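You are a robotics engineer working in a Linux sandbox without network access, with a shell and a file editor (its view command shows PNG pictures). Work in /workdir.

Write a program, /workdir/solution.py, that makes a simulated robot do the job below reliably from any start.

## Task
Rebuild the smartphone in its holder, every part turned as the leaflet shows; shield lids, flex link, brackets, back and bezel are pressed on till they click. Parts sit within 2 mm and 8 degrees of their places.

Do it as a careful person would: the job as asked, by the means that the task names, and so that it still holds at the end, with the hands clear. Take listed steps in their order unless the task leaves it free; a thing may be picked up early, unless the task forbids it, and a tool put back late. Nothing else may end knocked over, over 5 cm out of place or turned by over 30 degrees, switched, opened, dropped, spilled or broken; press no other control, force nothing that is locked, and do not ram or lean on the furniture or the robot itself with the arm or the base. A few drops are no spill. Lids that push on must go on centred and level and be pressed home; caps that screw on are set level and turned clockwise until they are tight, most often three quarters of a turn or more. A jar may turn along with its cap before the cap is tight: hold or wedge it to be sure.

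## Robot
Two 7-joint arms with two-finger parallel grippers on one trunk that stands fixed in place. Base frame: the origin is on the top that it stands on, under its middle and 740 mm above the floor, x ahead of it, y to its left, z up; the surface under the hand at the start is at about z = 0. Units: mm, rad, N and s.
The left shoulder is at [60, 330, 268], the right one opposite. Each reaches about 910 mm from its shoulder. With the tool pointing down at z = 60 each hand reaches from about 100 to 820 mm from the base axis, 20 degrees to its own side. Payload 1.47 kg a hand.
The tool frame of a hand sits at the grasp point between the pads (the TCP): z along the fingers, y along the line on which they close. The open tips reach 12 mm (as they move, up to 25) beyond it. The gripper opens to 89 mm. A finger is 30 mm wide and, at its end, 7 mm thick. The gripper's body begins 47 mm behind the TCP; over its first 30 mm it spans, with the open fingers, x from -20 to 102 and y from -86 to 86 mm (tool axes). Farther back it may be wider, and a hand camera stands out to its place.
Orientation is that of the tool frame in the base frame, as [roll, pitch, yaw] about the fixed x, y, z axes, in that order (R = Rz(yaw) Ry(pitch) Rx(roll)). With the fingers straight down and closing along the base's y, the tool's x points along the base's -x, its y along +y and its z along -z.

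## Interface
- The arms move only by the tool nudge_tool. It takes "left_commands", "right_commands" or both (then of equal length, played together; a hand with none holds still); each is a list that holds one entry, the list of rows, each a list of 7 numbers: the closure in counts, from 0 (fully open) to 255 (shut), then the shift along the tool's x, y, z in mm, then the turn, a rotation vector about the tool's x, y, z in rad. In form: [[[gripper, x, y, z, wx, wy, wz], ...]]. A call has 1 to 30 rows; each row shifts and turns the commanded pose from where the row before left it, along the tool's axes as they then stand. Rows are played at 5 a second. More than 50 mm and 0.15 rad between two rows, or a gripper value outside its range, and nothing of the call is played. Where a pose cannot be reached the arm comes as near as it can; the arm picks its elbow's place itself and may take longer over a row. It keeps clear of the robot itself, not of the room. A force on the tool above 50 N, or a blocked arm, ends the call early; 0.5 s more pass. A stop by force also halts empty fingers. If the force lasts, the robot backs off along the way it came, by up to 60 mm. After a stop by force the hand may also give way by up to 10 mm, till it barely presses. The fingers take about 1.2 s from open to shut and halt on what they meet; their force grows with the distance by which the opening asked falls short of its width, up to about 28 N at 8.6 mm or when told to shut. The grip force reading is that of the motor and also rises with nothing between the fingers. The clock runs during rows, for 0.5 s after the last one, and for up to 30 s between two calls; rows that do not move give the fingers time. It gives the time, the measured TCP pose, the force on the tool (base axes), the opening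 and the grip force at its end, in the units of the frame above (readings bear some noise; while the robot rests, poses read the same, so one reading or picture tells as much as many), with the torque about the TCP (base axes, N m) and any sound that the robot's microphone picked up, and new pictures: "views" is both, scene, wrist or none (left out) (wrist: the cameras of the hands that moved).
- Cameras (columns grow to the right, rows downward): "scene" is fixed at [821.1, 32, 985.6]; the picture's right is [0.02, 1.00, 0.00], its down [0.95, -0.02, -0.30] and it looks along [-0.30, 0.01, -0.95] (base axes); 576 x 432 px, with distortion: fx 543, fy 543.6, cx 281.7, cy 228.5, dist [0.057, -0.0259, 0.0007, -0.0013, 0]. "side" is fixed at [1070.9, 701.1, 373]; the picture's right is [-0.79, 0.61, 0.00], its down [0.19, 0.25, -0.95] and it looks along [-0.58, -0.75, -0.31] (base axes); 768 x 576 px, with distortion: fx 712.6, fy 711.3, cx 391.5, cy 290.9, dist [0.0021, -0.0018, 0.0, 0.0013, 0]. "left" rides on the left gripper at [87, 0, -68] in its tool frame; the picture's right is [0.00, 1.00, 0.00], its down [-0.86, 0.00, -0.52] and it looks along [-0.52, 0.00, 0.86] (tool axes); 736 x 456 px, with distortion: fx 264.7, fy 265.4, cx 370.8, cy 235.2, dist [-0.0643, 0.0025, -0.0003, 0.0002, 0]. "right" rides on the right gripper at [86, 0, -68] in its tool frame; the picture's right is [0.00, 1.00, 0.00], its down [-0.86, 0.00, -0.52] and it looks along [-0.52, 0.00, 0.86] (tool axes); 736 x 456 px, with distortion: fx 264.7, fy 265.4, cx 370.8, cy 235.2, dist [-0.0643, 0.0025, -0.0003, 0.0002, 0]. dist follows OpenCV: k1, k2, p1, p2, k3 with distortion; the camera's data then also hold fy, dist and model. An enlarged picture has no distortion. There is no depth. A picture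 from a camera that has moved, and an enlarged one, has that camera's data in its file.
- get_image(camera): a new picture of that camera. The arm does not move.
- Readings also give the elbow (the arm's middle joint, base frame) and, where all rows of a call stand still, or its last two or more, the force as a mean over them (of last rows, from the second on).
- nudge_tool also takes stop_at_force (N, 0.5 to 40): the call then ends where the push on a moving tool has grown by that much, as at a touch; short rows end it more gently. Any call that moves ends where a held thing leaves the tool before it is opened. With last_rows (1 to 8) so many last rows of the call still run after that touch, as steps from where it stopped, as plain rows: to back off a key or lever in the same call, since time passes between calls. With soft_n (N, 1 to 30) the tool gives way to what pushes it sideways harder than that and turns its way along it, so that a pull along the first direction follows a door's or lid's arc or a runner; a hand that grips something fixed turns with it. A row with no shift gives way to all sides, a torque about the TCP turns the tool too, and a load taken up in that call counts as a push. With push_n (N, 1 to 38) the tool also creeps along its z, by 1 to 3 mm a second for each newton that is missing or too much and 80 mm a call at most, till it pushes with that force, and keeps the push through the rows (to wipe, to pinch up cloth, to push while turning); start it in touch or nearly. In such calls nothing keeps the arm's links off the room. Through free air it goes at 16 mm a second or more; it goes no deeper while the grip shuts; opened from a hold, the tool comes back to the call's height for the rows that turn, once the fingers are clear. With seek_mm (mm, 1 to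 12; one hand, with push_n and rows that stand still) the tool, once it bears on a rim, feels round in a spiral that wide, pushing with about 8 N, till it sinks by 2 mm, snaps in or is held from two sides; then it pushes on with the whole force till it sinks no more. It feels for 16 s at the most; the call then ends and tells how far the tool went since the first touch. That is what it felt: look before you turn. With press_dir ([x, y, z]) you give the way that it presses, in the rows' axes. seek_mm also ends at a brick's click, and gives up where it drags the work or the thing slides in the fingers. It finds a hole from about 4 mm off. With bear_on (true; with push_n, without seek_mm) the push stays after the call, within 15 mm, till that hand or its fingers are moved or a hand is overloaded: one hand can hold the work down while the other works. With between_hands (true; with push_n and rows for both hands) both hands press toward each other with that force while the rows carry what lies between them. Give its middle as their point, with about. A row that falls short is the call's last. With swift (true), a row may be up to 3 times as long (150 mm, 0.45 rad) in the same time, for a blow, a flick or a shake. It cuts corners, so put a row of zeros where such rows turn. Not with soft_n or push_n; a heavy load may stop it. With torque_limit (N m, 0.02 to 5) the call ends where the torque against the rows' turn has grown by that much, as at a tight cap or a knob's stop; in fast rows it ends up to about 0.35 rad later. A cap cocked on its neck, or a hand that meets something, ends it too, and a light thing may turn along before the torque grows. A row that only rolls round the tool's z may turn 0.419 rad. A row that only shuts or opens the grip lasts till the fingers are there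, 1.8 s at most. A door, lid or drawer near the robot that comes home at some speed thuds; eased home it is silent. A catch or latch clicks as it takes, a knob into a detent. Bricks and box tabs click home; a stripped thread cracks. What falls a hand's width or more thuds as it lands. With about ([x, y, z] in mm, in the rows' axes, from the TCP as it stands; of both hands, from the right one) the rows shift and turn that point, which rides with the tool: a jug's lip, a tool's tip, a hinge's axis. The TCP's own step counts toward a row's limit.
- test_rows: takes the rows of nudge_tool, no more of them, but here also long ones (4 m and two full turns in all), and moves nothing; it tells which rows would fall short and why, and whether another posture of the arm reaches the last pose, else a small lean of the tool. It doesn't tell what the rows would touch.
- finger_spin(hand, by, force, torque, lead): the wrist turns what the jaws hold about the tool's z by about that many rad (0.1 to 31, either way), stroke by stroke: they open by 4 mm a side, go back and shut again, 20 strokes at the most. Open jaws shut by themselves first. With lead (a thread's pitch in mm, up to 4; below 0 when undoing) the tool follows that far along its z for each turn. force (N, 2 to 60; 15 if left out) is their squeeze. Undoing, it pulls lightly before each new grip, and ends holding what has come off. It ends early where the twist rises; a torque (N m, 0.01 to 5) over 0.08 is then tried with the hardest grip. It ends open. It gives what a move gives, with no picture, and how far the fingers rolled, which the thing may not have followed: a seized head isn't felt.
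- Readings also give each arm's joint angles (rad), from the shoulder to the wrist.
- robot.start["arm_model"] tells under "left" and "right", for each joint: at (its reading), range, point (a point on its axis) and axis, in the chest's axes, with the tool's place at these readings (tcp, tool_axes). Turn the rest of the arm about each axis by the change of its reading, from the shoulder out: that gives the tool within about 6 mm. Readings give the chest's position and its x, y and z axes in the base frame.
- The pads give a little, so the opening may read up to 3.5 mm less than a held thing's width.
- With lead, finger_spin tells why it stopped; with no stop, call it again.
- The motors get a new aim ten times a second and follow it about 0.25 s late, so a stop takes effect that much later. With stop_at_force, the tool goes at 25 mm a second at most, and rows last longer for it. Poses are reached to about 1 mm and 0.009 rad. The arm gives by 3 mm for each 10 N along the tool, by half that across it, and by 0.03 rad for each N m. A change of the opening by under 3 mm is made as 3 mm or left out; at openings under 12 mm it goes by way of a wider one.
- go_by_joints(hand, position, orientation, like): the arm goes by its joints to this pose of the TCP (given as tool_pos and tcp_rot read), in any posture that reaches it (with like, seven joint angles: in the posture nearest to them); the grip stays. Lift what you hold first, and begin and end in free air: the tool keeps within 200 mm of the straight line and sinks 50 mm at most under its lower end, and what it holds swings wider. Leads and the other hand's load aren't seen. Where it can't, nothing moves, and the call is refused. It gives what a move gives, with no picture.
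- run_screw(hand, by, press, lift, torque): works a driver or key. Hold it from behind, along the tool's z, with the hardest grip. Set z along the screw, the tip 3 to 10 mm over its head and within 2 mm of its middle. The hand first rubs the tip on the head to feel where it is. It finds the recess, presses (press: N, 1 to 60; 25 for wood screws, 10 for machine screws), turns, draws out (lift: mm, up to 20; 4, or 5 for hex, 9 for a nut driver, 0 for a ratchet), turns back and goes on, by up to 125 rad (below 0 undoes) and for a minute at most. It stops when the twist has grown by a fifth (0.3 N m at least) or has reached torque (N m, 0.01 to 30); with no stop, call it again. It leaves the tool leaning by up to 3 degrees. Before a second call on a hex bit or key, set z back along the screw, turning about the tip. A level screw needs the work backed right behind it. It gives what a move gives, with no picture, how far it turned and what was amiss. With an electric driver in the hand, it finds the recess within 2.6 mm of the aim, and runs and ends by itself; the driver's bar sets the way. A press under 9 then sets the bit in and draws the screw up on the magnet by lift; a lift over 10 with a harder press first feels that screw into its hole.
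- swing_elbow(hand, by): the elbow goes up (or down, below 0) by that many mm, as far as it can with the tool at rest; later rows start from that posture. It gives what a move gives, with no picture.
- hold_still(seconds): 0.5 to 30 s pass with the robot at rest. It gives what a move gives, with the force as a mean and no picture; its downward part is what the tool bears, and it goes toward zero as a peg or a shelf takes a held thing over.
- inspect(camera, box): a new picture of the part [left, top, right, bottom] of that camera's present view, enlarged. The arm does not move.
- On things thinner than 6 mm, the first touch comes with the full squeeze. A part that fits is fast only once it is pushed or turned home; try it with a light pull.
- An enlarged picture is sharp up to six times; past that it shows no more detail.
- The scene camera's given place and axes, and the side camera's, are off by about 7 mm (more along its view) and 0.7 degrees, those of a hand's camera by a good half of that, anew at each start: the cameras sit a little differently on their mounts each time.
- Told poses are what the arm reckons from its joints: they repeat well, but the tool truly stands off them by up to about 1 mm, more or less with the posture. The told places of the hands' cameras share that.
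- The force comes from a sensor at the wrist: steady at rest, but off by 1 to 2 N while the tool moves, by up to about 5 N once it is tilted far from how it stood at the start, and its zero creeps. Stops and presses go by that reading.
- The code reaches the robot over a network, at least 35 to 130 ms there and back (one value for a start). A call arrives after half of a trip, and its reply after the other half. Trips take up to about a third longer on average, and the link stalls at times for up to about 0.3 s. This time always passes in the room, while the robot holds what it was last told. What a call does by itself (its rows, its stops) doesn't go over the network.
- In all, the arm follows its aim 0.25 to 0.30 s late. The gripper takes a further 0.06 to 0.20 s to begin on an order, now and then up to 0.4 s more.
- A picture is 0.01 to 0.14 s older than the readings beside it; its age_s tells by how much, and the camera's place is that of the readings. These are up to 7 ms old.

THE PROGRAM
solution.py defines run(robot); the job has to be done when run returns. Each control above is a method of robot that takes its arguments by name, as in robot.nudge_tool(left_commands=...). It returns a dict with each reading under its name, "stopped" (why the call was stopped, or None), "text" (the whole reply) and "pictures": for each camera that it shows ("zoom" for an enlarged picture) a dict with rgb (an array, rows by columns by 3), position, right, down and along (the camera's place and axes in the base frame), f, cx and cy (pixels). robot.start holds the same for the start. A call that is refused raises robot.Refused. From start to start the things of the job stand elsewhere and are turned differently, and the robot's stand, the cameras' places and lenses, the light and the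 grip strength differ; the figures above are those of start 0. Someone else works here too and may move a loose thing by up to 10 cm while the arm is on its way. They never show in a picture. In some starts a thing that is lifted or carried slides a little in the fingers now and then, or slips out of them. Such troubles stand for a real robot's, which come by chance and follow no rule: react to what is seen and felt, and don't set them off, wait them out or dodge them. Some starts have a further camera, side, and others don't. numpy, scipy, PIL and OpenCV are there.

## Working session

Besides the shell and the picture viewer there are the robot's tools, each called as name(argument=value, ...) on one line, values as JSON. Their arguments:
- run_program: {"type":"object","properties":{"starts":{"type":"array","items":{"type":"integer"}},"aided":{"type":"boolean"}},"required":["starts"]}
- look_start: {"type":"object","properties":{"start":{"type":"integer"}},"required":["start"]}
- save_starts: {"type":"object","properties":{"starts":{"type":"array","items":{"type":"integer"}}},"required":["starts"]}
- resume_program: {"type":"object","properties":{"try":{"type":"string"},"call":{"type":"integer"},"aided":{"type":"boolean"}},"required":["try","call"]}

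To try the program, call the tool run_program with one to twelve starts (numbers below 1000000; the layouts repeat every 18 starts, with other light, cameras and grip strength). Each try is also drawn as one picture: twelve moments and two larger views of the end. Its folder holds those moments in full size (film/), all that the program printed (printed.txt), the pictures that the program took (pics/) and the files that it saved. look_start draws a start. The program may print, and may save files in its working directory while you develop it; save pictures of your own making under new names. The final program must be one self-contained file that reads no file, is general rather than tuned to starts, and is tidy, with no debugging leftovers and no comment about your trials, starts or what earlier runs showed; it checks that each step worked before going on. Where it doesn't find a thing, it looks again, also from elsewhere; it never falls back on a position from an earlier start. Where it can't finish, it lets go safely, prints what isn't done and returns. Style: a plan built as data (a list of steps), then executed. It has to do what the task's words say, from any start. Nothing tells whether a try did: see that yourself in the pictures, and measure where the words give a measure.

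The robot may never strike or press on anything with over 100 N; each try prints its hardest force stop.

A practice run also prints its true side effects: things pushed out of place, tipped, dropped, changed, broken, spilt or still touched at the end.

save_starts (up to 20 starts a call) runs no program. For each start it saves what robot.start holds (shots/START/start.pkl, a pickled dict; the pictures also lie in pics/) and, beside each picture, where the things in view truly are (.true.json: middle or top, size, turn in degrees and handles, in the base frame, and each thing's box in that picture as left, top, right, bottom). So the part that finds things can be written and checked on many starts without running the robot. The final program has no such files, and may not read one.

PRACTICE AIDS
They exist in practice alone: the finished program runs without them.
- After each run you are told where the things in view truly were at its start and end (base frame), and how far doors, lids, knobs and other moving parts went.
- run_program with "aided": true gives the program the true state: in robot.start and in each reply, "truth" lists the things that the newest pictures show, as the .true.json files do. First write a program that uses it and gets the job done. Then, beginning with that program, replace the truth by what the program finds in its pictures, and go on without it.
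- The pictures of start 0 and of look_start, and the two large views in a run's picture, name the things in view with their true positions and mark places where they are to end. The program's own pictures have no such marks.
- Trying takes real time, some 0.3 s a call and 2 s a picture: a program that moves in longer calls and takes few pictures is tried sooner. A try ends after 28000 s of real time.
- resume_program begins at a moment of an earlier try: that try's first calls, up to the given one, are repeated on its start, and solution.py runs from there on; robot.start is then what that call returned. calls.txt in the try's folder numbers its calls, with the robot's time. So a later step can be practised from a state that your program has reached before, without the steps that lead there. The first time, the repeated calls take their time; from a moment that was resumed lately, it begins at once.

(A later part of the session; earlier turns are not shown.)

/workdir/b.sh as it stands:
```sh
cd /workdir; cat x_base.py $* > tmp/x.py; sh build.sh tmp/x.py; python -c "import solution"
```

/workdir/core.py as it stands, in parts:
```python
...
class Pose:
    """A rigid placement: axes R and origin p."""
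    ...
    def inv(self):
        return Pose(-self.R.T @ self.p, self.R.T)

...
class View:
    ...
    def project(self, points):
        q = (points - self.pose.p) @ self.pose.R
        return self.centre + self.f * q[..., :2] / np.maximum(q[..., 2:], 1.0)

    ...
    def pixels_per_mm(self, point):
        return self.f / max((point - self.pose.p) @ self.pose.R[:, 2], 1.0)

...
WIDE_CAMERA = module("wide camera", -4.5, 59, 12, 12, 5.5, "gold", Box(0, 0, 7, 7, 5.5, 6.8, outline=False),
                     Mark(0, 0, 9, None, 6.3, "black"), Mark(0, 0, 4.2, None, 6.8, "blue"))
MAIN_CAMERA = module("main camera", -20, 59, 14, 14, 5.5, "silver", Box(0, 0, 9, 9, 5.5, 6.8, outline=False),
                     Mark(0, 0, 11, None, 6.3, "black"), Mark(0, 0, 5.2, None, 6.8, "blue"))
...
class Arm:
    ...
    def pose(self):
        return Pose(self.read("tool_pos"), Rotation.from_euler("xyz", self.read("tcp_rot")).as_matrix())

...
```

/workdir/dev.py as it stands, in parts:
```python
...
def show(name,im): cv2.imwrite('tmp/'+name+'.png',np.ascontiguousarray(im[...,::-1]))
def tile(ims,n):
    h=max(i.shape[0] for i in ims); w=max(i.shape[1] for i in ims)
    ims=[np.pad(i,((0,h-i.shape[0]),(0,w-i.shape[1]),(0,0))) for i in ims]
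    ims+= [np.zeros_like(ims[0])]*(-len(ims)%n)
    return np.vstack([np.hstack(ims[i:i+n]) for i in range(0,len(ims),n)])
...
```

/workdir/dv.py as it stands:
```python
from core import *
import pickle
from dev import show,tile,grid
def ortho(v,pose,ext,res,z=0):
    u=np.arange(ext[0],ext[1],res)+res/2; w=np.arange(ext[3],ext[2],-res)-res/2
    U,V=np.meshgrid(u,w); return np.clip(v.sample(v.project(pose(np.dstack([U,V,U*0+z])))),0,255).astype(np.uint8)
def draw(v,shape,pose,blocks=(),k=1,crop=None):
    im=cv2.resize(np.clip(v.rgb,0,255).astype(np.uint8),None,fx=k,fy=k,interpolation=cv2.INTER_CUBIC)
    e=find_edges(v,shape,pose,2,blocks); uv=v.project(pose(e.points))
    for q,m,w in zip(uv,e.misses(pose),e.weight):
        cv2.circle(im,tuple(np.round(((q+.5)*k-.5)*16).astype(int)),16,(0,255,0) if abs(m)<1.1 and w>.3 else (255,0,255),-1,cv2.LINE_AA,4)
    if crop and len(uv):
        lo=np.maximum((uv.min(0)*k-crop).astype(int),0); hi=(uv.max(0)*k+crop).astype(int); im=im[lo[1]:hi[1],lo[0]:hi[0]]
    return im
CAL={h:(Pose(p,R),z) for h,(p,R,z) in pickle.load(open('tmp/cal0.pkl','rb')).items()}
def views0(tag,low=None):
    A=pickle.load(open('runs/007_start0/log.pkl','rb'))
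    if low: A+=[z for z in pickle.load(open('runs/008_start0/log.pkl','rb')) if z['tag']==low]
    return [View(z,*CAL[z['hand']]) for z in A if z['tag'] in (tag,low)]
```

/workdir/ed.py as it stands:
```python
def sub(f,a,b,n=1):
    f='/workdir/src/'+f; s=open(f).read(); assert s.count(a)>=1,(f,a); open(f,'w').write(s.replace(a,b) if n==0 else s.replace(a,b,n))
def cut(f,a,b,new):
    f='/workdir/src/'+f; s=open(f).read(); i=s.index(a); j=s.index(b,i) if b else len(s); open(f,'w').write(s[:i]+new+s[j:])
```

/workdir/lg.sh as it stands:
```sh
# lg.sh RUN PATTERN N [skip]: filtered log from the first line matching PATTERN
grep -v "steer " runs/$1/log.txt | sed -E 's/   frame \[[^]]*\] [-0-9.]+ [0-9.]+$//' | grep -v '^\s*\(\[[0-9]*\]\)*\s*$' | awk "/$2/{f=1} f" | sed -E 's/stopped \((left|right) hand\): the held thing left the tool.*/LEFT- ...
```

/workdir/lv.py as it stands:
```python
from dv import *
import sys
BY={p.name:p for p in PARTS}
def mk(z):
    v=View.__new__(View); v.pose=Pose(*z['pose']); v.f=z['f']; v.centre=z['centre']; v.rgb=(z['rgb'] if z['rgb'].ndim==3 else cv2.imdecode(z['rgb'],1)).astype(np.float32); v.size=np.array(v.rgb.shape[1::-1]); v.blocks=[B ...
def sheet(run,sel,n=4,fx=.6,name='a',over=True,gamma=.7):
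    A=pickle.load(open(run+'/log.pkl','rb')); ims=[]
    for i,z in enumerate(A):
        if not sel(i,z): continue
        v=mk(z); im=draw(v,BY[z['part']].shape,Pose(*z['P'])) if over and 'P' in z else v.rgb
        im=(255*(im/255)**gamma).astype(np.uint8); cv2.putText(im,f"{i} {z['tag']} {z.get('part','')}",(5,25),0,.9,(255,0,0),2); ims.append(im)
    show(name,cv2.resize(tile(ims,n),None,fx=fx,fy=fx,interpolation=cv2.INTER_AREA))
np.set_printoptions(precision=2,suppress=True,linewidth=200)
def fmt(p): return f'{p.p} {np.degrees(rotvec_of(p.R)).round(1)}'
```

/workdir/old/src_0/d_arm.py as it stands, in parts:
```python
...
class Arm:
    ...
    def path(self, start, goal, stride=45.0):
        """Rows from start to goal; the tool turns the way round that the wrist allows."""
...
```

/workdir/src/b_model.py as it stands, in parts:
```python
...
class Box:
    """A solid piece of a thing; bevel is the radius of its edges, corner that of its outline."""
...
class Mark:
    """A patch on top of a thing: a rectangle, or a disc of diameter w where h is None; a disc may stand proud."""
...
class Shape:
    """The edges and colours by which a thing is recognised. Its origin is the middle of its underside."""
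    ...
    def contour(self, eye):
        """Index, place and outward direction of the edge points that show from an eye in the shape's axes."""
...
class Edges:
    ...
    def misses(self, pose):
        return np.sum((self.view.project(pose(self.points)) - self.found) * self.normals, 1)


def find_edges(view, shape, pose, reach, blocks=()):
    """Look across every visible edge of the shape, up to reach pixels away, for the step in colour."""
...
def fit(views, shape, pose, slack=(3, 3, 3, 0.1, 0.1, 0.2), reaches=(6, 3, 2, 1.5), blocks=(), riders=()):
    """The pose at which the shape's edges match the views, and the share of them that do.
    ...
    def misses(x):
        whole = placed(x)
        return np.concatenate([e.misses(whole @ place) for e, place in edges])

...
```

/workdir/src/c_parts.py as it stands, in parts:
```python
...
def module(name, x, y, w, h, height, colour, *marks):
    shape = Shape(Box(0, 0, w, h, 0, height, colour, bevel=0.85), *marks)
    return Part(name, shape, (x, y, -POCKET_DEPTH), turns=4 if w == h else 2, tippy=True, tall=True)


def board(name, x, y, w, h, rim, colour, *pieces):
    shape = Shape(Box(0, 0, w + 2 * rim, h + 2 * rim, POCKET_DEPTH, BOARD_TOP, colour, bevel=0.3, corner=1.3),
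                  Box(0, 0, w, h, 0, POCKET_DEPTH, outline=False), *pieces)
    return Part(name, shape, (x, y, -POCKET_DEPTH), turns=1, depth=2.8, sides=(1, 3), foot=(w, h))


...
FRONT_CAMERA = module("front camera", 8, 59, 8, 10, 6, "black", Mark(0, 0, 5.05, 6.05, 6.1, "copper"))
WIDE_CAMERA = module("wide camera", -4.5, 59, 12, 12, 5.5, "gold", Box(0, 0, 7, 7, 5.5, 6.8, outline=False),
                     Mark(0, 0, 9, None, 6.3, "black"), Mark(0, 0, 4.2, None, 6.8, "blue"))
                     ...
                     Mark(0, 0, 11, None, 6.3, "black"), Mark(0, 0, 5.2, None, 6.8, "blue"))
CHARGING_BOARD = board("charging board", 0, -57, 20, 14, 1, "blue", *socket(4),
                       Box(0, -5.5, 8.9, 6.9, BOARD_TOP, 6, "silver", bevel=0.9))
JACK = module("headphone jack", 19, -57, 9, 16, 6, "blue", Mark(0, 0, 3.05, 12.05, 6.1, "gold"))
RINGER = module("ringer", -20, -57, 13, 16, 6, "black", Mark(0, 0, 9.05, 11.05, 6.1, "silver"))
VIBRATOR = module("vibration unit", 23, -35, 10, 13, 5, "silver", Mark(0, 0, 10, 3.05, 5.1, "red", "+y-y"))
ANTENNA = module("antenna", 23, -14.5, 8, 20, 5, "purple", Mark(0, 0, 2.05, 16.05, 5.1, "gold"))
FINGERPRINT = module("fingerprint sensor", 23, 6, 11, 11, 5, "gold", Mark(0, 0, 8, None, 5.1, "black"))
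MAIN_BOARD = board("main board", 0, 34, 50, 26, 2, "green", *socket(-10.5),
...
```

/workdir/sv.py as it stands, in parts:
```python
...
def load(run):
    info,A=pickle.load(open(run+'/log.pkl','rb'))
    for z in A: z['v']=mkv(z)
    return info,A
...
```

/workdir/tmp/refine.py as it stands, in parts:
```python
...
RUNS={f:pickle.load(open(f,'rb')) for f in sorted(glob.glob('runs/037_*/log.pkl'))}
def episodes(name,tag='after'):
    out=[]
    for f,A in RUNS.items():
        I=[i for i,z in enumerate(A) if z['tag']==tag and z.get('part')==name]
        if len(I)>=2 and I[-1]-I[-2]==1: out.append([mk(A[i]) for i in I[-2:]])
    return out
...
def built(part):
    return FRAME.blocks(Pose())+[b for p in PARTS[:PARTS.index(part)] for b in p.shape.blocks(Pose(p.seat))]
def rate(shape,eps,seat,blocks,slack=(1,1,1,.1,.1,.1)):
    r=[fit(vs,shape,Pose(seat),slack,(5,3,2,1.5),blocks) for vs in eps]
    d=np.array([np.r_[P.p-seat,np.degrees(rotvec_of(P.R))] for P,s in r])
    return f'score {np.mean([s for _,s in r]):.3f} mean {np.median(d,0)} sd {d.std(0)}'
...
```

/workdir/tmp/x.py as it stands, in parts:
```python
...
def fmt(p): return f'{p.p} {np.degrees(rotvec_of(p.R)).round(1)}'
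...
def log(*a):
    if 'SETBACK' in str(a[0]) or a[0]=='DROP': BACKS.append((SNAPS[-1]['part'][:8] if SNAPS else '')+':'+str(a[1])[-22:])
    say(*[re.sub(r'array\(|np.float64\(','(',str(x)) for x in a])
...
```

```bash
cd /workdir; cat > tmp/r3.py <<'E'
import sys; sys.path.insert(0,'tmp')
from refine import *
def cam(w,d,dl,H,top,c,zl,bev=.85):
    return Shape(Box(0,0,w,w,0,H,c,bevel=bev),Box(0,0,w-5,w-5,H,top,outline=False),Mark(0,0,d,None,top,'black',proud=top-H),Mark(0,0,dl,None,zl,'blue'))
ims=[]
for part,w,d,dl,c in((MAIN_CAMERA,14,11,5.2,'silver'),(WIDE_CAMERA,12,9,4.2,'gold')):
    sh=cam(w,d,dl,5.5,6.7,c,6.8)
    for f in('runs/037_start44/log.pkl','runs/037_start47/log.pkl'):
        A=RUNS[f]; Z_=[z for z in A if z.get('part')==part.name and z['tag'] in('close','refit')][:4]
        vs=[mk(z) for z in Z_]; P=Pose(*Z_[2]['P'])
        P,s=fit(vs[:3],sh,P,(1,1,1,.003,.003,.1)); print(fmt(P),s)
        for v in vs[:3]:
            Q,_=fit([v],sh,P,(1,1,.02,.003,.003,.1))
            c0=v.project(Q(sh.middle)); r=int(12*v.pixels_per_mm(Q.p)); k=400/(2*r)
            im=cv2.resize(v.rgb[int(c0[1])-r:int(c0[1])+r,int(c0[0])-r:int(c0[0])+r],(400,400),interpolation=cv2.INTER_CUBIC)
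            im=np.ascontiguousarray(255*(np.clip(im,0,255)/255)**.6).astype(np.uint8)
            _,pts,_=sh.contour(Q.inv(v.pose.p))
            for q in v.project(Q(pts)): cv2.circle(im,tuple(((q-c0.astype(int)+r+.5)*k).astype(int).tolist()),1,(255,0,0),-1)
            ims.append(im)
show('a',tile(ims,6)[:,:1600] if 0 else cv2.resize(tile(ims,6),None,fx=.7,fy=.7,interpolation=cv2.INTER_AREA))
E
python tmp/r3.py
```

```text
[363.09  24.83   4.45] [ 0.1 -0.  48.9] 0.8348155617713928
[672.37 -23.45   3.77] [ 0. -0. 45.] 0.4118701219558716
[ 403.72 -127.68    4.31] [  0.1   0.1 -19.3] 0.7914318442344666
[647.07 -99.2    4.33] [ 0.1 -0.  44.2] 0.8490774631500244
```

View /workdir/tmp/a.png

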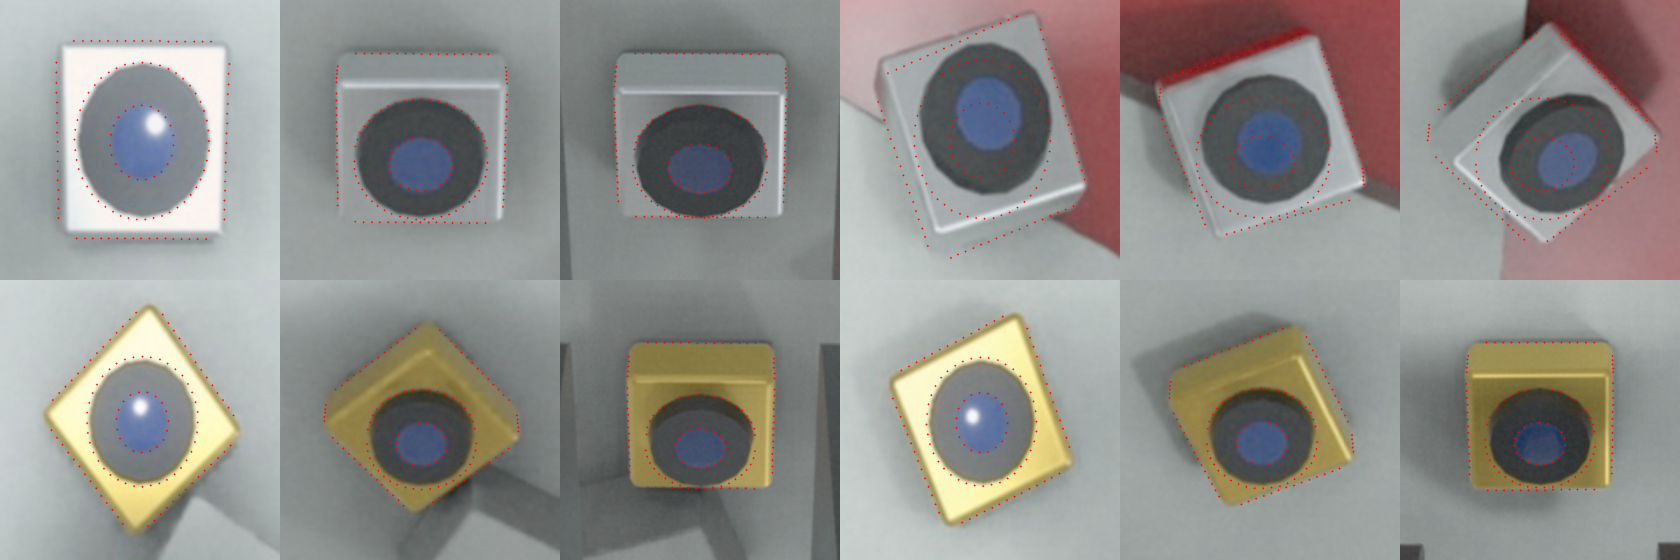

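```bash
cd /workdir; cat > tmp/r4.py <<'E'
import sys; sys.path.insert(0,'tmp')
from refine import *
def cam(w,c,x):
    d,dl,H,top=x
    return Shape(Box(0,0,w,w,0,H,c,bevel=.85),Box(0,0,w-5,w-5,H,top,outline=False),Mark(0,0,d,None,top,'black',proud=top-H),Mark(0,0,dl,None,top+.05,'blue'))
for part,w,x,c in((MAIN_CAMERA,14,[10.8,5.2,5.3,6.7],'silver'),(WIDE_CAMERA,12,[8.6,4.2,5.4,6.7],'gold')):
    E=[]
    for f,A in RUNS.items():
        Z_=[z for z in A if z.get('part')==part.name and z['tag'] in('close','refit')][:4]
        if len(Z_)==4 and [z['tag'] for z in Z_]==['close','close','refit','refit']:
            P=Pose(*Z_[3]['P']); E+=[(mk(z),P) for z in Z_]
    E=E[:24]
    def cost(x):
        sh=cam(w,c,x); t=[]
        for v,P in E:
            Q,s=fit([v],sh,P,(1,1,.02,.003,.003,.1),(6,3,2))
            e=find_edges(v,sh,Q,2.5); m=e.misses(Q)/v.pixels_per_mm(Q.p)
            t.append(np.average(np.minimum(m**2,.09),weights=e.weight+1e-6))
        return np.sqrt(np.mean(t))
    x=np.array(x,float); best=cost(x)
    for step in(.2,.1,.1):
        for i in range(4):
            for s in(-1,1):
                while True:
                    y=x.copy(); y[i]+=s*step; c_=cost(y)
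                    if c_<best: x,best=y,c_
                    else: break
    print(part.name,x,best,rate(cam(w,c,x),episodes(part.name)[:8],part.seat,built(part)))
E
python tmp/r4.py
```

```text
main camera [10.6  5.1  5.2  6.8] 0.11898519011987765 score 0.901 mean [-0.14  0.3  -0.05  0.82 -0.12 -0.  ] sd [0.3  0.36 0.09 3.05 1.19 0.98]
wide camera [8.5 4.1 5.1 6.6] 0.0873108461017921 score 0.929 mean [-0.04  0.06 -0.14  1.07  0.54  0.13] sd [0.15 0.29 0.33 2.72 1.36 2.02]
```

```bash
cd /workdir; python - <<'E'
from ed import *
cut('c_parts.py','WIDE_CAMERA = module','CHARGING_BOARD =','''WIDE_CAMERA = module("wide camera", -4.5, 59, 12, 12, 5.2, "gold", *lens(8.5))
MAIN_CAMERA = module("main camera", -20, 59, 14, 14, 5.2, "silver", *lens(10.6))
''')
sub('c_parts.py','''def board(name''','''def lens(diameter):
    return [Box(0, 0, 0.8 * diameter, 0.8 * diameter, 5.2, 6.75, outline=False),
            Mark(0, 0, diameter, None, 6.75, "black", proud=1.55), Mark(0, 0, 0.48 * diameter, None, 6.8, "blue")]


def board(name''')
sub('c_parts.py','9, 16, 6, "blue", Mark(0, 0, 3.05, 12.05, 6.1, "gold")','9, 16, 5.7, "blue", Mark(0, 0, 3.05, 12.05, 5.8, "gold")')
sub('c_parts.py','13, 16, 6, "black", Mark(0, 0, 9.05, 11.05, 6.1, "silver")','13, 16, 5.7, "black", Mark(0, 0, 9.05, 11.05, 5.8, "silver")')
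sub('c_parts.py','11, 11, 5, "gold", Mark(0, 0, 8, None, 5.1, "black")','11, 11, 5.4, "gold", Mark(0, 0, 8, None, 5.5, "black")')
E
sh b.sh x_none.py; W=200 sh lg.sh 037_start46 "== main cam" 200 46 | grep -E "close|SETB|==|shut|survey|touch" | cut -c1-170; python - <<'E'
from lv import *
A=pickle.load(open('runs/037_start46/log.pkl','rb'))
I=[i for i,z in enumerate(A) if i>100 and z['tag'] in('close','refit')]
print(I)
sheet('runs/037_start46',lambda i,z:i in[77,82]+I[:3]+I[6:9]+I[-8:],n=4,fx=.55,over=False)
E
```

```text
SETBACK the right arm was stopped: LEFT-TOOL
== main camera 541.3
[101][102] close main camera [585.38 -20.15 8. ] [('main came', ([577.82, -7.01, 8.7 ]), 0, (0.0))]
[103] close main camera [585.38 -20.15 8. ] [('main came', ([582.75, -36.11, 24.27]), 91, (0.19))]
[104][105][106] close main camera [517.83 37.65 19.89] [('main came', ([506.39, 39.95, 26.89]), 0, (0.0))]
[107] close main camera [517.83 37.65 19.89] [('main came', ([525.01, 32.83, 32.81]), 179, (0.21))]
[108][109] close main camera [558.91 28.53 20.8 ] []
[110] close main camera [558.91 28.53 20.8 ] [('main came', ([555.96, 28.02, 28.71]), 180, (0.16))]
[111][112] close main camera [437.83 63.21 19.74] [('main came', ([443.67, 50.79, 34.47]), 0, (0.17))]
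[113] close main camera [437.83 63.21 19.74] [('main came', ([443.41, 50.88, 33.67]), 0, (0.18))]
[114][115] close main camera [606.21 140.52 6.15] [('large shi', ([607.16, 138.4 , 11.26]), 0, (0.38))]
[116] close main camera [606.21 140.52 6.15] [('large shi', ([601.83, 138.2 , 13.04]), 174, (0.35)), ('main came', ([604.6 , 147.36, 7.85]), 88, (0.13))]
[117][118] close main camera [ 395.73 -141.57 9.07] [('main came', ([ 394.55, -140.63, 10.34]), 0, (0.21))]
[119] close main camera [ 395.73 -141.57 9.07] [('main came', ([ 394.61, -140.65, 9.22]), 179, (0.54))]
SETBACK it is no longer there
== main camera 662.2
[122][123] close main camera [ 394.61 -140.65 9.22] [('main came', ([ 394.53, -140.86, 7.74]), 0, (0.2))]
[124] close main camera [ 394.61 -140.65 9.22] [('main came', ([ 394.7 , -140.68, 9.14]), 178, (0.54))]
SETBACK it is no longer there
== main camera 681.0
[127][128] close main camera [ 394.7 -140.68 9.14] [('main came', ([ 394.66, -140.24, 7.5 ]), 0, (0.19))]
[129] close main camera [ 394.7 -140.68 9.14] [('main came', ([ 394.78, -140.47, 8.95]), 179, (0.51))]
SETBACK it is no longer there
== main camera 699.7
[132][133] close main camera [ 394.78 -140.47 8.95] [('main came', ([ 394.58, -140.8 , 8.31]), 0, (0.22))]
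[134] close main camera [ 394.78 -140.47 8.95] [('main came', ([ 394.7 , -140.44, 9.41]), 177, (0.52))]
 touch True -0.95 [-0.9 -0.1 3. ]
 shut 13.3 3.2 [ 0. 0.5 -0.2]
SETBACK the fingers lost it
== main camera 729.8
[137][138] close main camera [ 394.7 -140.44 9.41] [('main came', ([ 394.39, -140.73, 9.94]), 0, (0.22))]
[139] close main camera [ 394.7 -140.44 9.41] [('main came', ([ 394.77, -140.64, 9.4 ]), 178, (0.45))]
[140]survey -140.44319413791922 57 [('antenna', ([ 440., -155.]), 1.0), ('small shi', ([ 610., -191.]), 0.95), ('large shi', ([ 611., -131.]), 0.89), ('main boar', ([ 530
[144][145] close main camera [605.22 257.79 7.22] [('main came', ([605.53, 256.55, 9.8 ]), 0, (0.18))]
[146] close main camera [605.22 257.79 7.22] [('main came', ([605.9 , 259.94, 11.19]), 94, (0.28))]
[147][148] close main camera [602.96 200.37 6.94] [('main came', ([604.16, 196.88, 4.97]), 0, (0.16))]
[149] close main camera [602.96 200.37 6.94] [('main came', ([605.03, 196.28, 5.22]), 175, (0.17))]
[150][151] close main camera [ 662.79 -363.02 7.02] [('main came', ([ 660.93, -372.07, 2.01]), 0, (0.17))]
[152] close main camera [ 662.79 -363.02 7.02] [('main came', ([ 662.81, -362.57, 5.9 ]), 176, (0.3)), ('flex link', ([ 661.3 , -406.88, 7.58]), 89, (0.06))]
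[153][154] close main camera [ 394.58 -141.45 7.97] [('large shi', ([ 394.94, -137.18, 11.82]), 0, (0.4))]
[155] close main camera [ 394.58 -141.45 7.97] [('main came', ([ 394.55, -140.48, 8.95]), 178, (0.51))]
SETBACK it is no longer there
== main camera 852.0
[158][159] close main camera [ 394.55 -140.48 8.95] [('main came', ([ 394.28, -140.66, 9.95]), 0, (0.22))]
[160] close main camera [ 394.55 -140.48 8.95] [('main came', ([ 394.9 , -140.05, 10.16]), 175, (0.46))]
[161]survey -140.4762035975379 57 [('antenna', ([ 440., -155.]), 1.0), ('small shi', ([ 610., -191.]), 0.93), ('large shi', ([ 611., -131.]), 0.91), ('main boar', ([ 530.
[165][166] close main camera [605.82 141.18 7.2 ] [('large shi', ([602.14, 139.28, 5.48]), 0, (0.33))]
[167] close main camera [605.82 141.18 7.2 ] [('main came', ([605.17, 139.73, 5.96]), 179, (0.3))]
[168][169] close main camera [604.91 258.12 8.54] [('main came', ([605.15, 261.22, 9.35]), 0, (0.2))]
[170] close main camera [604.91 258.12 8.54] [('main came', ([605.88, 261.46, 9.82]), 177, (0.3))]
[171][172] close main camera [602.61 200.02 8.1 ] [('main came', ([602.37, 197.34, 1.66]), 0, (0.1))]
[173] close main camera [602.61 200.02 8.1 ] [('main came', ([604.2 , 191.42, 2.34]), 88, (0.25))]
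[174][175] close main camera [ 395.25 -141.46 8.74] [('large shi', ([ 394.93, -136.95, 12.22]), 0, (0.39))]
[176] close main camera [ 395.25 -141.46 8.74] [('main came', ([ 394.8 , -140.2 , 9.78]), 174, (0.48))]
[177][178] close main camera [ 454.71 -142.54 5.9 ] [('main came', ([ 453.49, -140.47, 10.8 ]), 0, (0.17))]
[179] close main camera [ 454.71 -142.54 5.9 ] [('main came', ([ 452.36, -141.64, 6.74]), 176, (0.24))]
[180][181] close main camera [606.21 140.52 6.15] [('large shi', ([601.91, 139.46, 13.45]), 0, (0.31))]
[182] close main camera [606.21 140.52 6.15] [('main came', ([605.27, 139.83, 5.29]), 173, (0.28))]
[183][184][185] close main camera [515.53 36.26 33.44] [('main came', ([523.92, 32.81, 27.06]), 0, (0.01))]
[186] close main camera [515.53 36.26 33.44] [('main came', ([516.25, 36.53, 35.64]), 88, (0.06))]
[187][188] close main camera [558.11 28.55 19.62] []
[189] close main camera [558.11 28.55 19.62] [('main came', ([555.67, 27.86, 27.8 ]), 178, (0.05))]
[190][191] close main camera [547.11 14.81 19.86] []
[192] close main camera [547.11 14.81 19.86] [('main came', ([555.29, 27.87, 27.8 ]), 178, (0.16))]
[193][194] close main camera [538.23 -6.93 34.51] [('main came', ([552.15, 10.49, 35.23]), 0, (0.26))]
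[195] close main camera [538.23 -6.93 34.51] [('main came', ([552.43, 10.5 , 28.52]), 21, (0.09))]
[196][197] close main camera [ 398.18 -201.94 7.17] []
[198] close main camera [ 398.18 -201.94 7.17] [('main came', ([ 397.27, -201.53, 8.31]), 90, (0.31))]
[199][200] close main camera [605.22 257.79 7.22] [('main came', ([605.36, 261.48, 9.37]), 0, (0.18))]
[201] close main camera [605.22 257.79 7.22] [('main came', ([606.09, 261.76, 9.58]), 178, (0.31))]
[202]survey -110 57 [('small shi', ([ 611., -191.]), 0.94), ('large shi', ([ 611., -131.]), 0.92), ('antenna', ([ 440., -155.]), 0.92), ('main boar', ([ 530., -170.]), 0.
[207][208] close main camera [602.96 200.37 6.94] [('main came', ([604.15, 196.78, 4.74]), 0, (0.16))]
[209] close main camera [602.96 200.37 6.94] [('main came', ([605.48, 201.72, 5.73]), 177, (0.26))]
[210][211] close main camera [ 662.1 -362.85 8.25] [('silver br', ([ 662.27, -379.66, -6.05]), 0, (0.18))]
[212] close main camera [ 662.1 -362.85 8.25] [('main came', ([ 662.25, -373.71, 2.22]), 173, (0.3)), ('silver br', ([ 665.2 , -387.1 , -6.52]), 39, (0.04)), ('flex link'
[213][214] close main camera [ 663.51 -342.91 6.94] [('large shi', ([ 663.15, -354.55, 2.03]), 0, (0.47))]
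[215] close main camera [ 663.51 -342.91 6.94] [('large shi', ([ 663.16, -354.54, 2.03]), 0, (0.42)), ('main came', ([ 662.24, -332.82, 2.16]), 171, (0.27)), ('flex link'
[216][217] close main camera [ 395.77 -140.76 9.55] [('main came', ([ 394.34, -140.89, 7.76]), 0, (0.23))]
[218] close main camera [ 395.77 -140.76 9.55] [('vibration', ([ 394.9 , -141.86, 11.44]), 177, (0.48))]
[219][220] close main camera [618.39 -8.09 7.21] [('large shi', ([617.21, -11.15, 11.77]), 0, (0.42)), ('main came', ([628.65, 15.9 , 6.14]), 0, (0.2))]
[221] close main camera [618.39 -8.09 7.21] [('main came', ([618.01, -8.03, 7.85]), 175, (0.61)), ('vibration', ([619.53, 1.51, 6.97]), 91, (0.38)), ('large shi', ([624.1
 touch True 1.14 [-1.5 0.1 2.5]
 shut 14.0 15.9 [-0.5 0.6 -0.2]
== main camera 1218.8
[224][225] close main camera [617.5 -69.35 8. ] [('main came', ([615.39, -60.07, 8.33]), 0, (0.22))]
[226] close main camera [617.5 -69.35 8. ] [('main came', ([614.7 , -60.05, 7.82]), 177, (0.57))]
 touch True 0.8 [-0.9 0.3 2.8]
 shut 14.0 16.4 [-0.4 0.4 0.2]
== main camera 1261.9
[229][230] close main camera [617.51 -69.08 8. ] [('main came', ([616.92, -55.63, 8.08]), 0, (0.29))]
[231] close main camera [617.51 -69.08 8. ] [('main came', ([617.78, -55.46, 8.17]), 173, (0.63))]
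 touch True 0.66 [-1.2 0.9 2.8]
 shut 14.0 16.9 [-0.5 0.5 0. ]
STEP SETBACK it is no longer there
[101, 102, 103, 105, 106, 107, 108, 109, 110, 111, 112, 113, 114, 115, 116, 117, 118, 119, 121, 122, 123, 124, 126, 127, 128, 129, 131, 132, 133, 134, 136, 137, 138, 139, 144, 145, 146, 147, 148, 149, 150, 151, 152, 153, 154, 155, 157, 158, 159, 160, 165, 166, 167, 168, 169, 170, 171, 172, 173, 174, 175, 176, 177, 178, 179, 180, 181, 182, 184, 185, 186, 187, 188, 189, 190, 191, 192, 193, 194, 195, 196, 197, 198, 199, 200, 201, 207, 208, 209, 210, 211, 212, 213, 214, 215, 216, 217, 218, 219, 220, 221, 223, 224, 225, 226, 228, 229, 230, 231, 233]
```

View /workdir/tmp/a.png

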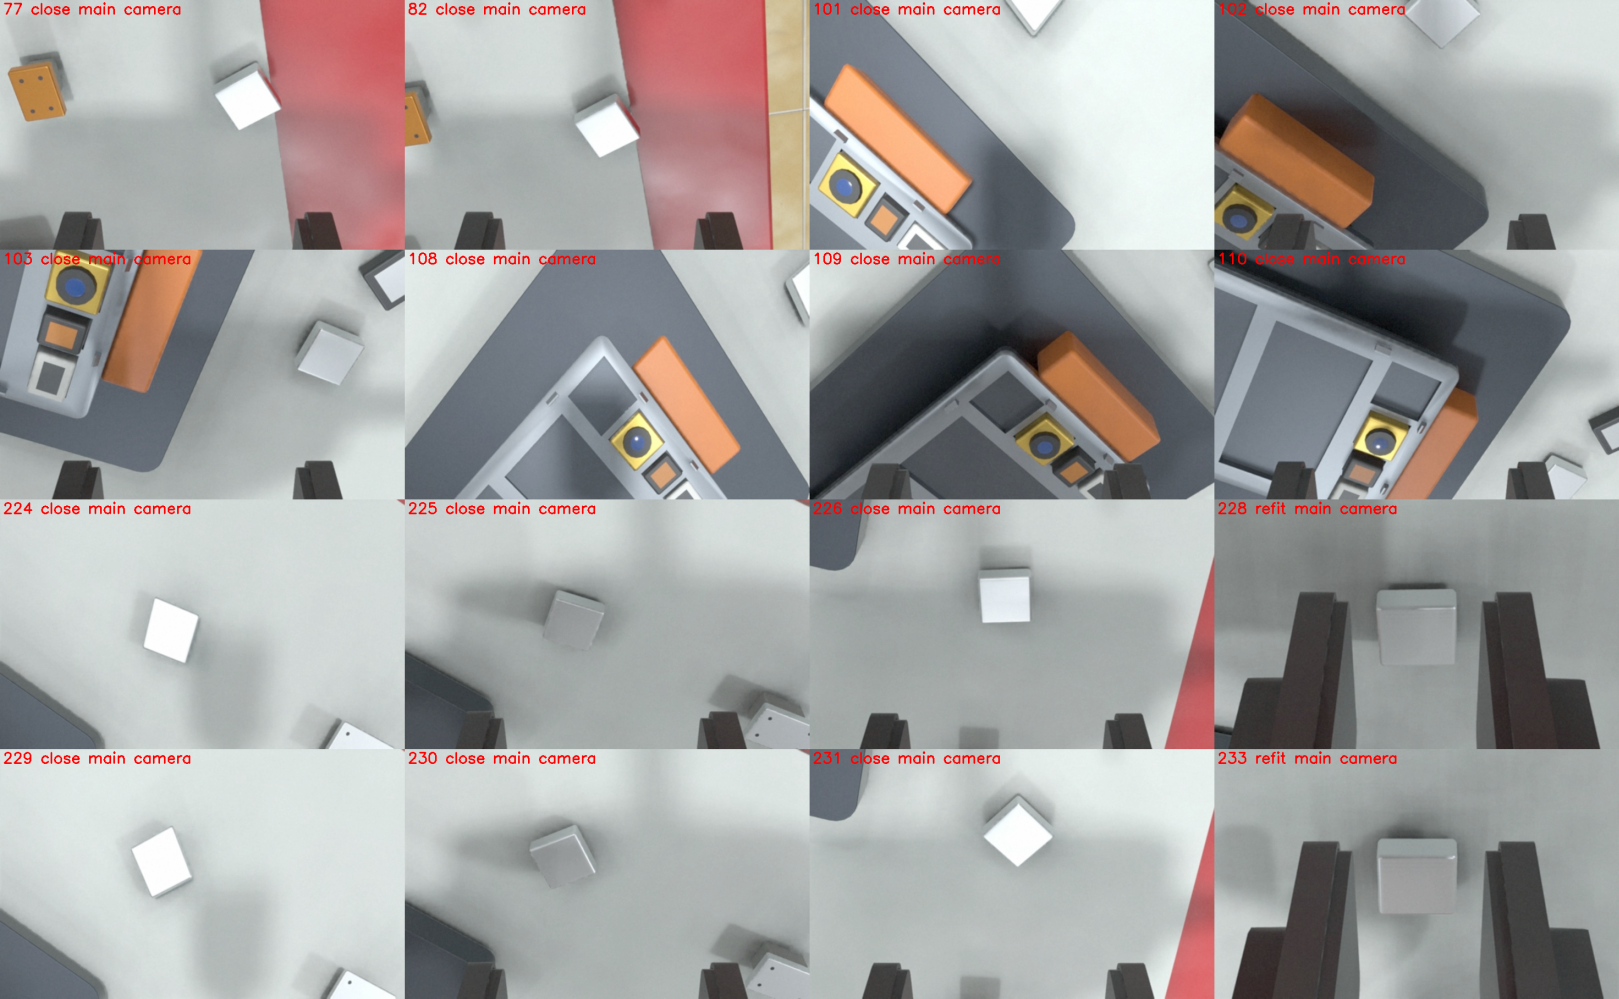

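```bash
cd /workdir; W=170 sh lg.sh 037_start43 "== main board" 62 8 | grep -v -E "refit|held|depth|steered|shut"; python - <<'E'
from lv import *
A=pickle.load(open('runs/037_start43/log.pkl','rb'))
I=[i for i,z in enumerate(A) if z['tag']=='after' and z['part']=='main board']
J=[i for i,z in enumerate(A) if z['tag']=='review' and i>I[-1]][:2]
print(I,J)
sheet('runs/037_start43',lambda i,z:i in I+J,n=3,fx=.7,over=True)
E
```

```text
 down [0.43 0.02 2.29] 0.44 2.0
 down [ 0.27 -0. 2.84] 0.28 2.5
[211] seat main board [ 1.12 -0.01 1.27] [ 0.3 -2.6 0.2] 1.6 0.9
 touch 0.21 [-0.1 -0.3 2.1]
 press 0.24 [0.5 0.5 3.3] False 
[213] seat main board [0.1 0.08 0.26] [-0. -0.1 -0.1] 0.19 0.88
[215] seat earpiece [-0.3 -0.19 0.09] [-0.8 0.8 -0.4] 0.34 0.85
 seat front camera [0.13 0.11 0.07] [ 1.6 -1.5 0.6] 0.2 0.89
 seat wide camera [ 0.66 0.45 -0.7 ] [-0.4 -4. 0.1] 0.75 0.82
 seat main camera [ 0.06 0.19 -0.69] [ 1. -2.6 -0.7] 0.73 0.84
 seat charging board [-0.07 -0.04 0.21] [ 0.3 -0.2 0. ] 0.19 0.73
 seat headphone jack [ 0.14 -0.26 -0.19] [-0.6 -0.9 -0.1] 0.27 0.97
 seat ringer [ 0. -0.04 -0.21] [-1.5 -1.2 -0.3] 0.36 0.9
 seat vibration unit [-0.27 0.52 0.36] [ 7.4 -2.9 0.7] 0.94 0.8
 seat antenna [ 0.09 -0.02 0.18] [-0.2 -1.9 -0.4] 0.22 0.94
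 seat fingerprint sensor [ 0.13 -0.29 0.48] [-0.6 1.7 0.2] 0.46 0.9
 seat main board [0.07 0.09 0.2 ] [ 0. -0.1 -0. ] 0.15 0.86
== battery 1158.4
[216][217] close battery [ 566.26 -171.02 14.26] [('battery', ([ 565.57, -170.87, 15.85]), 0, (0.86))]
 choose right cost 5.5 5.5 w 42 tool [ 0. 0. 25.12] [ 127.3 -127.3 -0. ] seat True lift 3.5 4.7 pitch 0.0
 touch True 0.11 [-1.3 0.6 2.5]
 down [-0.3 0.75 4.64] 0.81 0.0
 down [0.13 0.14 4.93] 0.21 0.0
[225] seat battery [-0.08 0.07 0.61] [-0.2 1.5 -0.4] 0.8 0.88
[227] seat earpiece [-0.25 -0.18 0.02] [-0.9 0.2 -0.6] 0.29 0.87
 seat front camera [ 0.17 0.16 -0.09] [ 1.8 -2.1 0.3] 0.26 0.9
 seat wide camera [-0.17 0.31 -0.32] [-0.3 1.7 0.8] 0.39 0.81
 seat main camera [ 0.13 0.21 -0.82] [ 0.9 -3.1 -1.1] 0.85 0.86
 seat charging board [-0.07 0.07 0.34] [ 0.6 -0.4 0.1] 0.31 0.77
 seat headphone jack [ 0.2 -0.19 -0.11] [-0.7 -1.7 -0.3] 0.24 0.97
 seat ringer [ 0.06 -0.05 -0.3 ] [-1.4 -1.2 -0.4] 0.41 0.9
 seat vibration unit [-0.29 0.53 0.31] [ 7. -2.2 0.6] 0.84 0.79
 seat antenna [-0.01 0.02 0.22] [-0.3 -1.1 -0.3] 0.23 0.95
 seat fingerprint sensor [ 0.1 -0.28 0.48] [-0.8 1.8 -0.4] 0.47 0.82
 seat main board [0.07 0.09 0.13] [-0.1 -0. -0. ] 0.1 0.86
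 seat battery [-0.01 -0.03 0.71] [ 0.2 0.8 -0.4] 0.71 0.87
== small shield lid 1211.9
[228][229] close small shield lid [611.49 -91.34 14.43] [('small shi', ([610.4 , -90.66, 14.86]), 0, (0.83))]
 choose right cost 2.26 2.26 w 15 tool [-0. -4.5 24.84] [ 127.3 -127.3 -0. ] seat True lift 2.2 -inf pitch 0.0
 touch True -0.04 [-0.9 0.6 2.3]
 down [ 0.09 -0.1 3.59] 0.11 2.2
[237] seat small shield lid [-0.04 -0.28 2.21] [-0. -0.1 1.2] 1.44 0.83
[210, 211, 212, 213] [214, 215]
```

View /workdir/tmp/a.png

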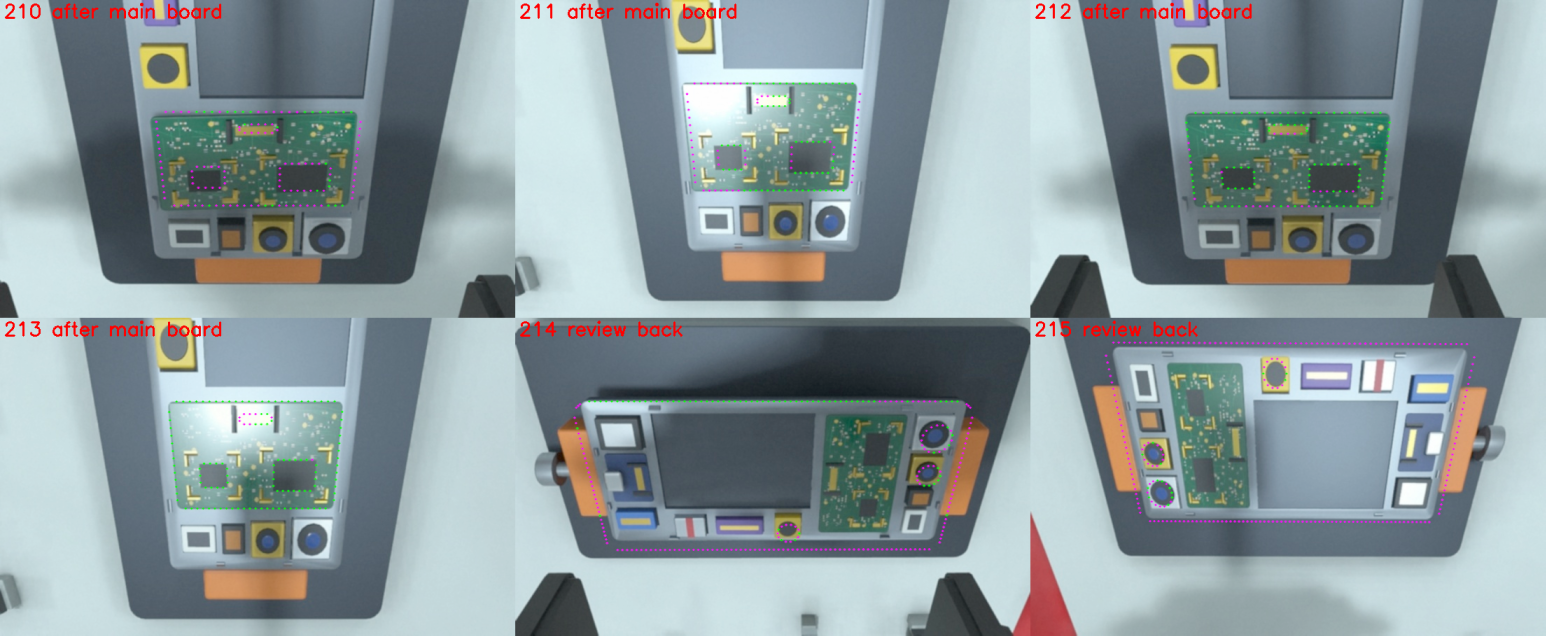

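```bash
cd /workdir; for s in 37 38 44 45 47 48 50 52; do echo "--- $s"; W=150 sh lg.sh 037_start$s "== back" 14 | grep -E "close|refit|touch|held|down|seat b" | sed -E 's/close back \[[^]]*\]//' | tr '\n' ';' | cut -c1-420; echo; done; python - <<'E'
from lv import *
A=pickle.load(open('runs/037_start45/log.pkl','rb'))
I=[i for i,z in enumerate(A) if z.get('part')=='back' and z['tag'] in('close','refit','held')][:6]
sheet('runs/037_start45',lambda i,z:i in I,n=3,fx=.75,over=True)
E
```

```text
--- 37
[245][246]  [('back', ([455.27, 320.07, 17.29]), 0, (0.91))];[247][248] refit [-0.31 0.44 0.01] 0.97; touch True 0.74 [1.2 1. 2.4];[249] refit [ 0.77 0.16 -0. ] 0.95;[250] held [0.02 0.03 0.03] [-0.09 0.1 0.03] 0.95 64.0;[251] held [ 0.22 -0.03 0. ] [-0.05 0.07 0.03] 0.95 64.0; down [-0.44 -0.17 1.84] 0.49 2.7; down [-0.04 -0.27 1.54] 0.3 2.1;

--- 38
[245][246]  [('back', ([455.24, 419.93, 17.51]), 0, (0.9))];[247][248] refit [ 0.1 0.24 -0. ] 0.98; touch True 0.08 [-0.7 0.4 3.2];[249] refit [ 0.31 0.05 -0.01] 0.91;[250] held [-0.23 0.2 0.03] [-0.38 0.31 -0.14] 0.93 64.0;[251] held [ 0.37 -0.08 0.01] [ 0.13 -0.22 0.01] 0.97 64.0; down [0.04 0.53 1.92] 0.64 3.1; down [0.22 0.31 1.92] 0.49 2.5;

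--- 44
[233][234]  [('back', ([455.1 , 319.93, 17.15]), 0, (0.91))];[235][236] refit [-0.11 -0.14 0. ] 1.0; touch True 0.75 [-0.6 0.2 3.5];[237] refit [ 0.98 0.16 -0.01] 0.9;[238] held [0.43 0.06 0.02] [ 0.26 -0.15 0.01] 0.88 64.0;[239] held [ 0.17 -0. 0.01] [ 0.18 -0.06 0.07] 0.85 64.0; down [0.06 0.08 2.15] 0.28 1.8;[242] seat back [-0.33 -0.26 1.21] [-0.1 0.1 -0.2] 0.89 0.9; touch 1.26 [-0.2 -0.1 2.3];

--- 45
[310][311]  [('back', ([454.06, 320.43, 16.77]), 0, (0.91))];[312][313] refit [-0. -0.01 0. ] 0.99; touch True 0.54 [ 0.9 -1.7 2.5];[314] refit [ 1.12 0.02 -0. ] 0.96;[315] held [-0.58 0.15 0.03] [-0. 0.29 0.11] 0.93 64.1;[316] held [ 0.75 -0.02 0.01] [ 0.14 -0.16 0.01] 0.83 64.1; down True [ 0.29 -0.49 -3.56] [-0.2 0.9 3.3] [ 0.08 0.14 -0.05 2.53 0.01 0.47 0.02];

--- 47
[233][234]  [('back', ([454.78, 419.51, 16.93]), 0, (0.92))];[235][236] refit [0.16 0.19 0. ] 0.99; touch True 0.81 [-1.2 0.6 2.1];[237] refit [ 1.56 0.21 -0. ] 0.94;[238] held [0.59 0.42 0. ] [0.31 0.65 0.4 ] 0.61 64.1;[239] held [ 0.41 -0.11 -0. ] [0.11 0.01 0.02] 0.75 64.1; down [-0.09 -0.31 3.35] 0.49 2.9; down [-0.28 -0.38 3.44] 0.6 2.4;

--- 48
[263][264]  [('back', ([405.53, 369.16, 17.52]), 0, (0.78))];[265][266] refit [ 0.51 -0.2 -0. ] 0.91; touch True 0.25 [-0.8 0.2 3.6];[267] refit [ 0.56 0. -0. ] 0.96;[268] held [0.6 0.11 0.01] [ 0.06 -0.31 0.2 ] 0.89 63.8;[269] held [ 1.15 -0.09 -0. ] [-0.23 -0.26 0.01] 0.9 63.8; down True [ 0.59 0.11 -2.82] [-1.6 -0.5 5.7] [ 0.14 0.02 -0.26 2.69 0.01 0.44 -0.12];

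--- 50
[240][241]  [('back', ([454.98, 369.58, 17.07]), 0, (0.94))];[242][243] refit [-0.01 0.19 0. ] 0.99; touch True 0.77 [-0.5 -0.4 3. ];[244] refit [ 0.83 -0.11 -0.01] 0.89;[245] held [-0.5 0.25 0.03] [0.06 0.33 0.15] 0.88 63.9;[246] held [ 1.23 -0.19 -0. ] [ 0.18 -0.51 -0.07] 0.96 63.9; down True [ 0.37 0.17 -3.39] [0.3 0.8 3.7] [-0.06 0.15 -0.04 2.52 0.01 0.48 -0.11];

--- 52
[545][546]  [('back', ([454.77, 469.09, 17.38]), 0, (0.9))];[547][548] refit [-0.04 0.26 0. ] 1.0; touch True 0.82 [ 0.5 -0.1 3.1];[549] refit [ 1.19 0.04 -0. ] 0.94;[550] held [ 0.92 -0.36 0.01] [ 0.02 0.46 -0.08] 0.67 64.0;[551] held [1.58 0.16 0. ] [ 0.25 -0.81 0.26] 0.7 64.0; down True [ 0.68 -0.24 -2.65] [ 1.9 -0.5 2.5] [-0.3 0.2 -0.03 2.44 0.01 0.51 -0.34];
```

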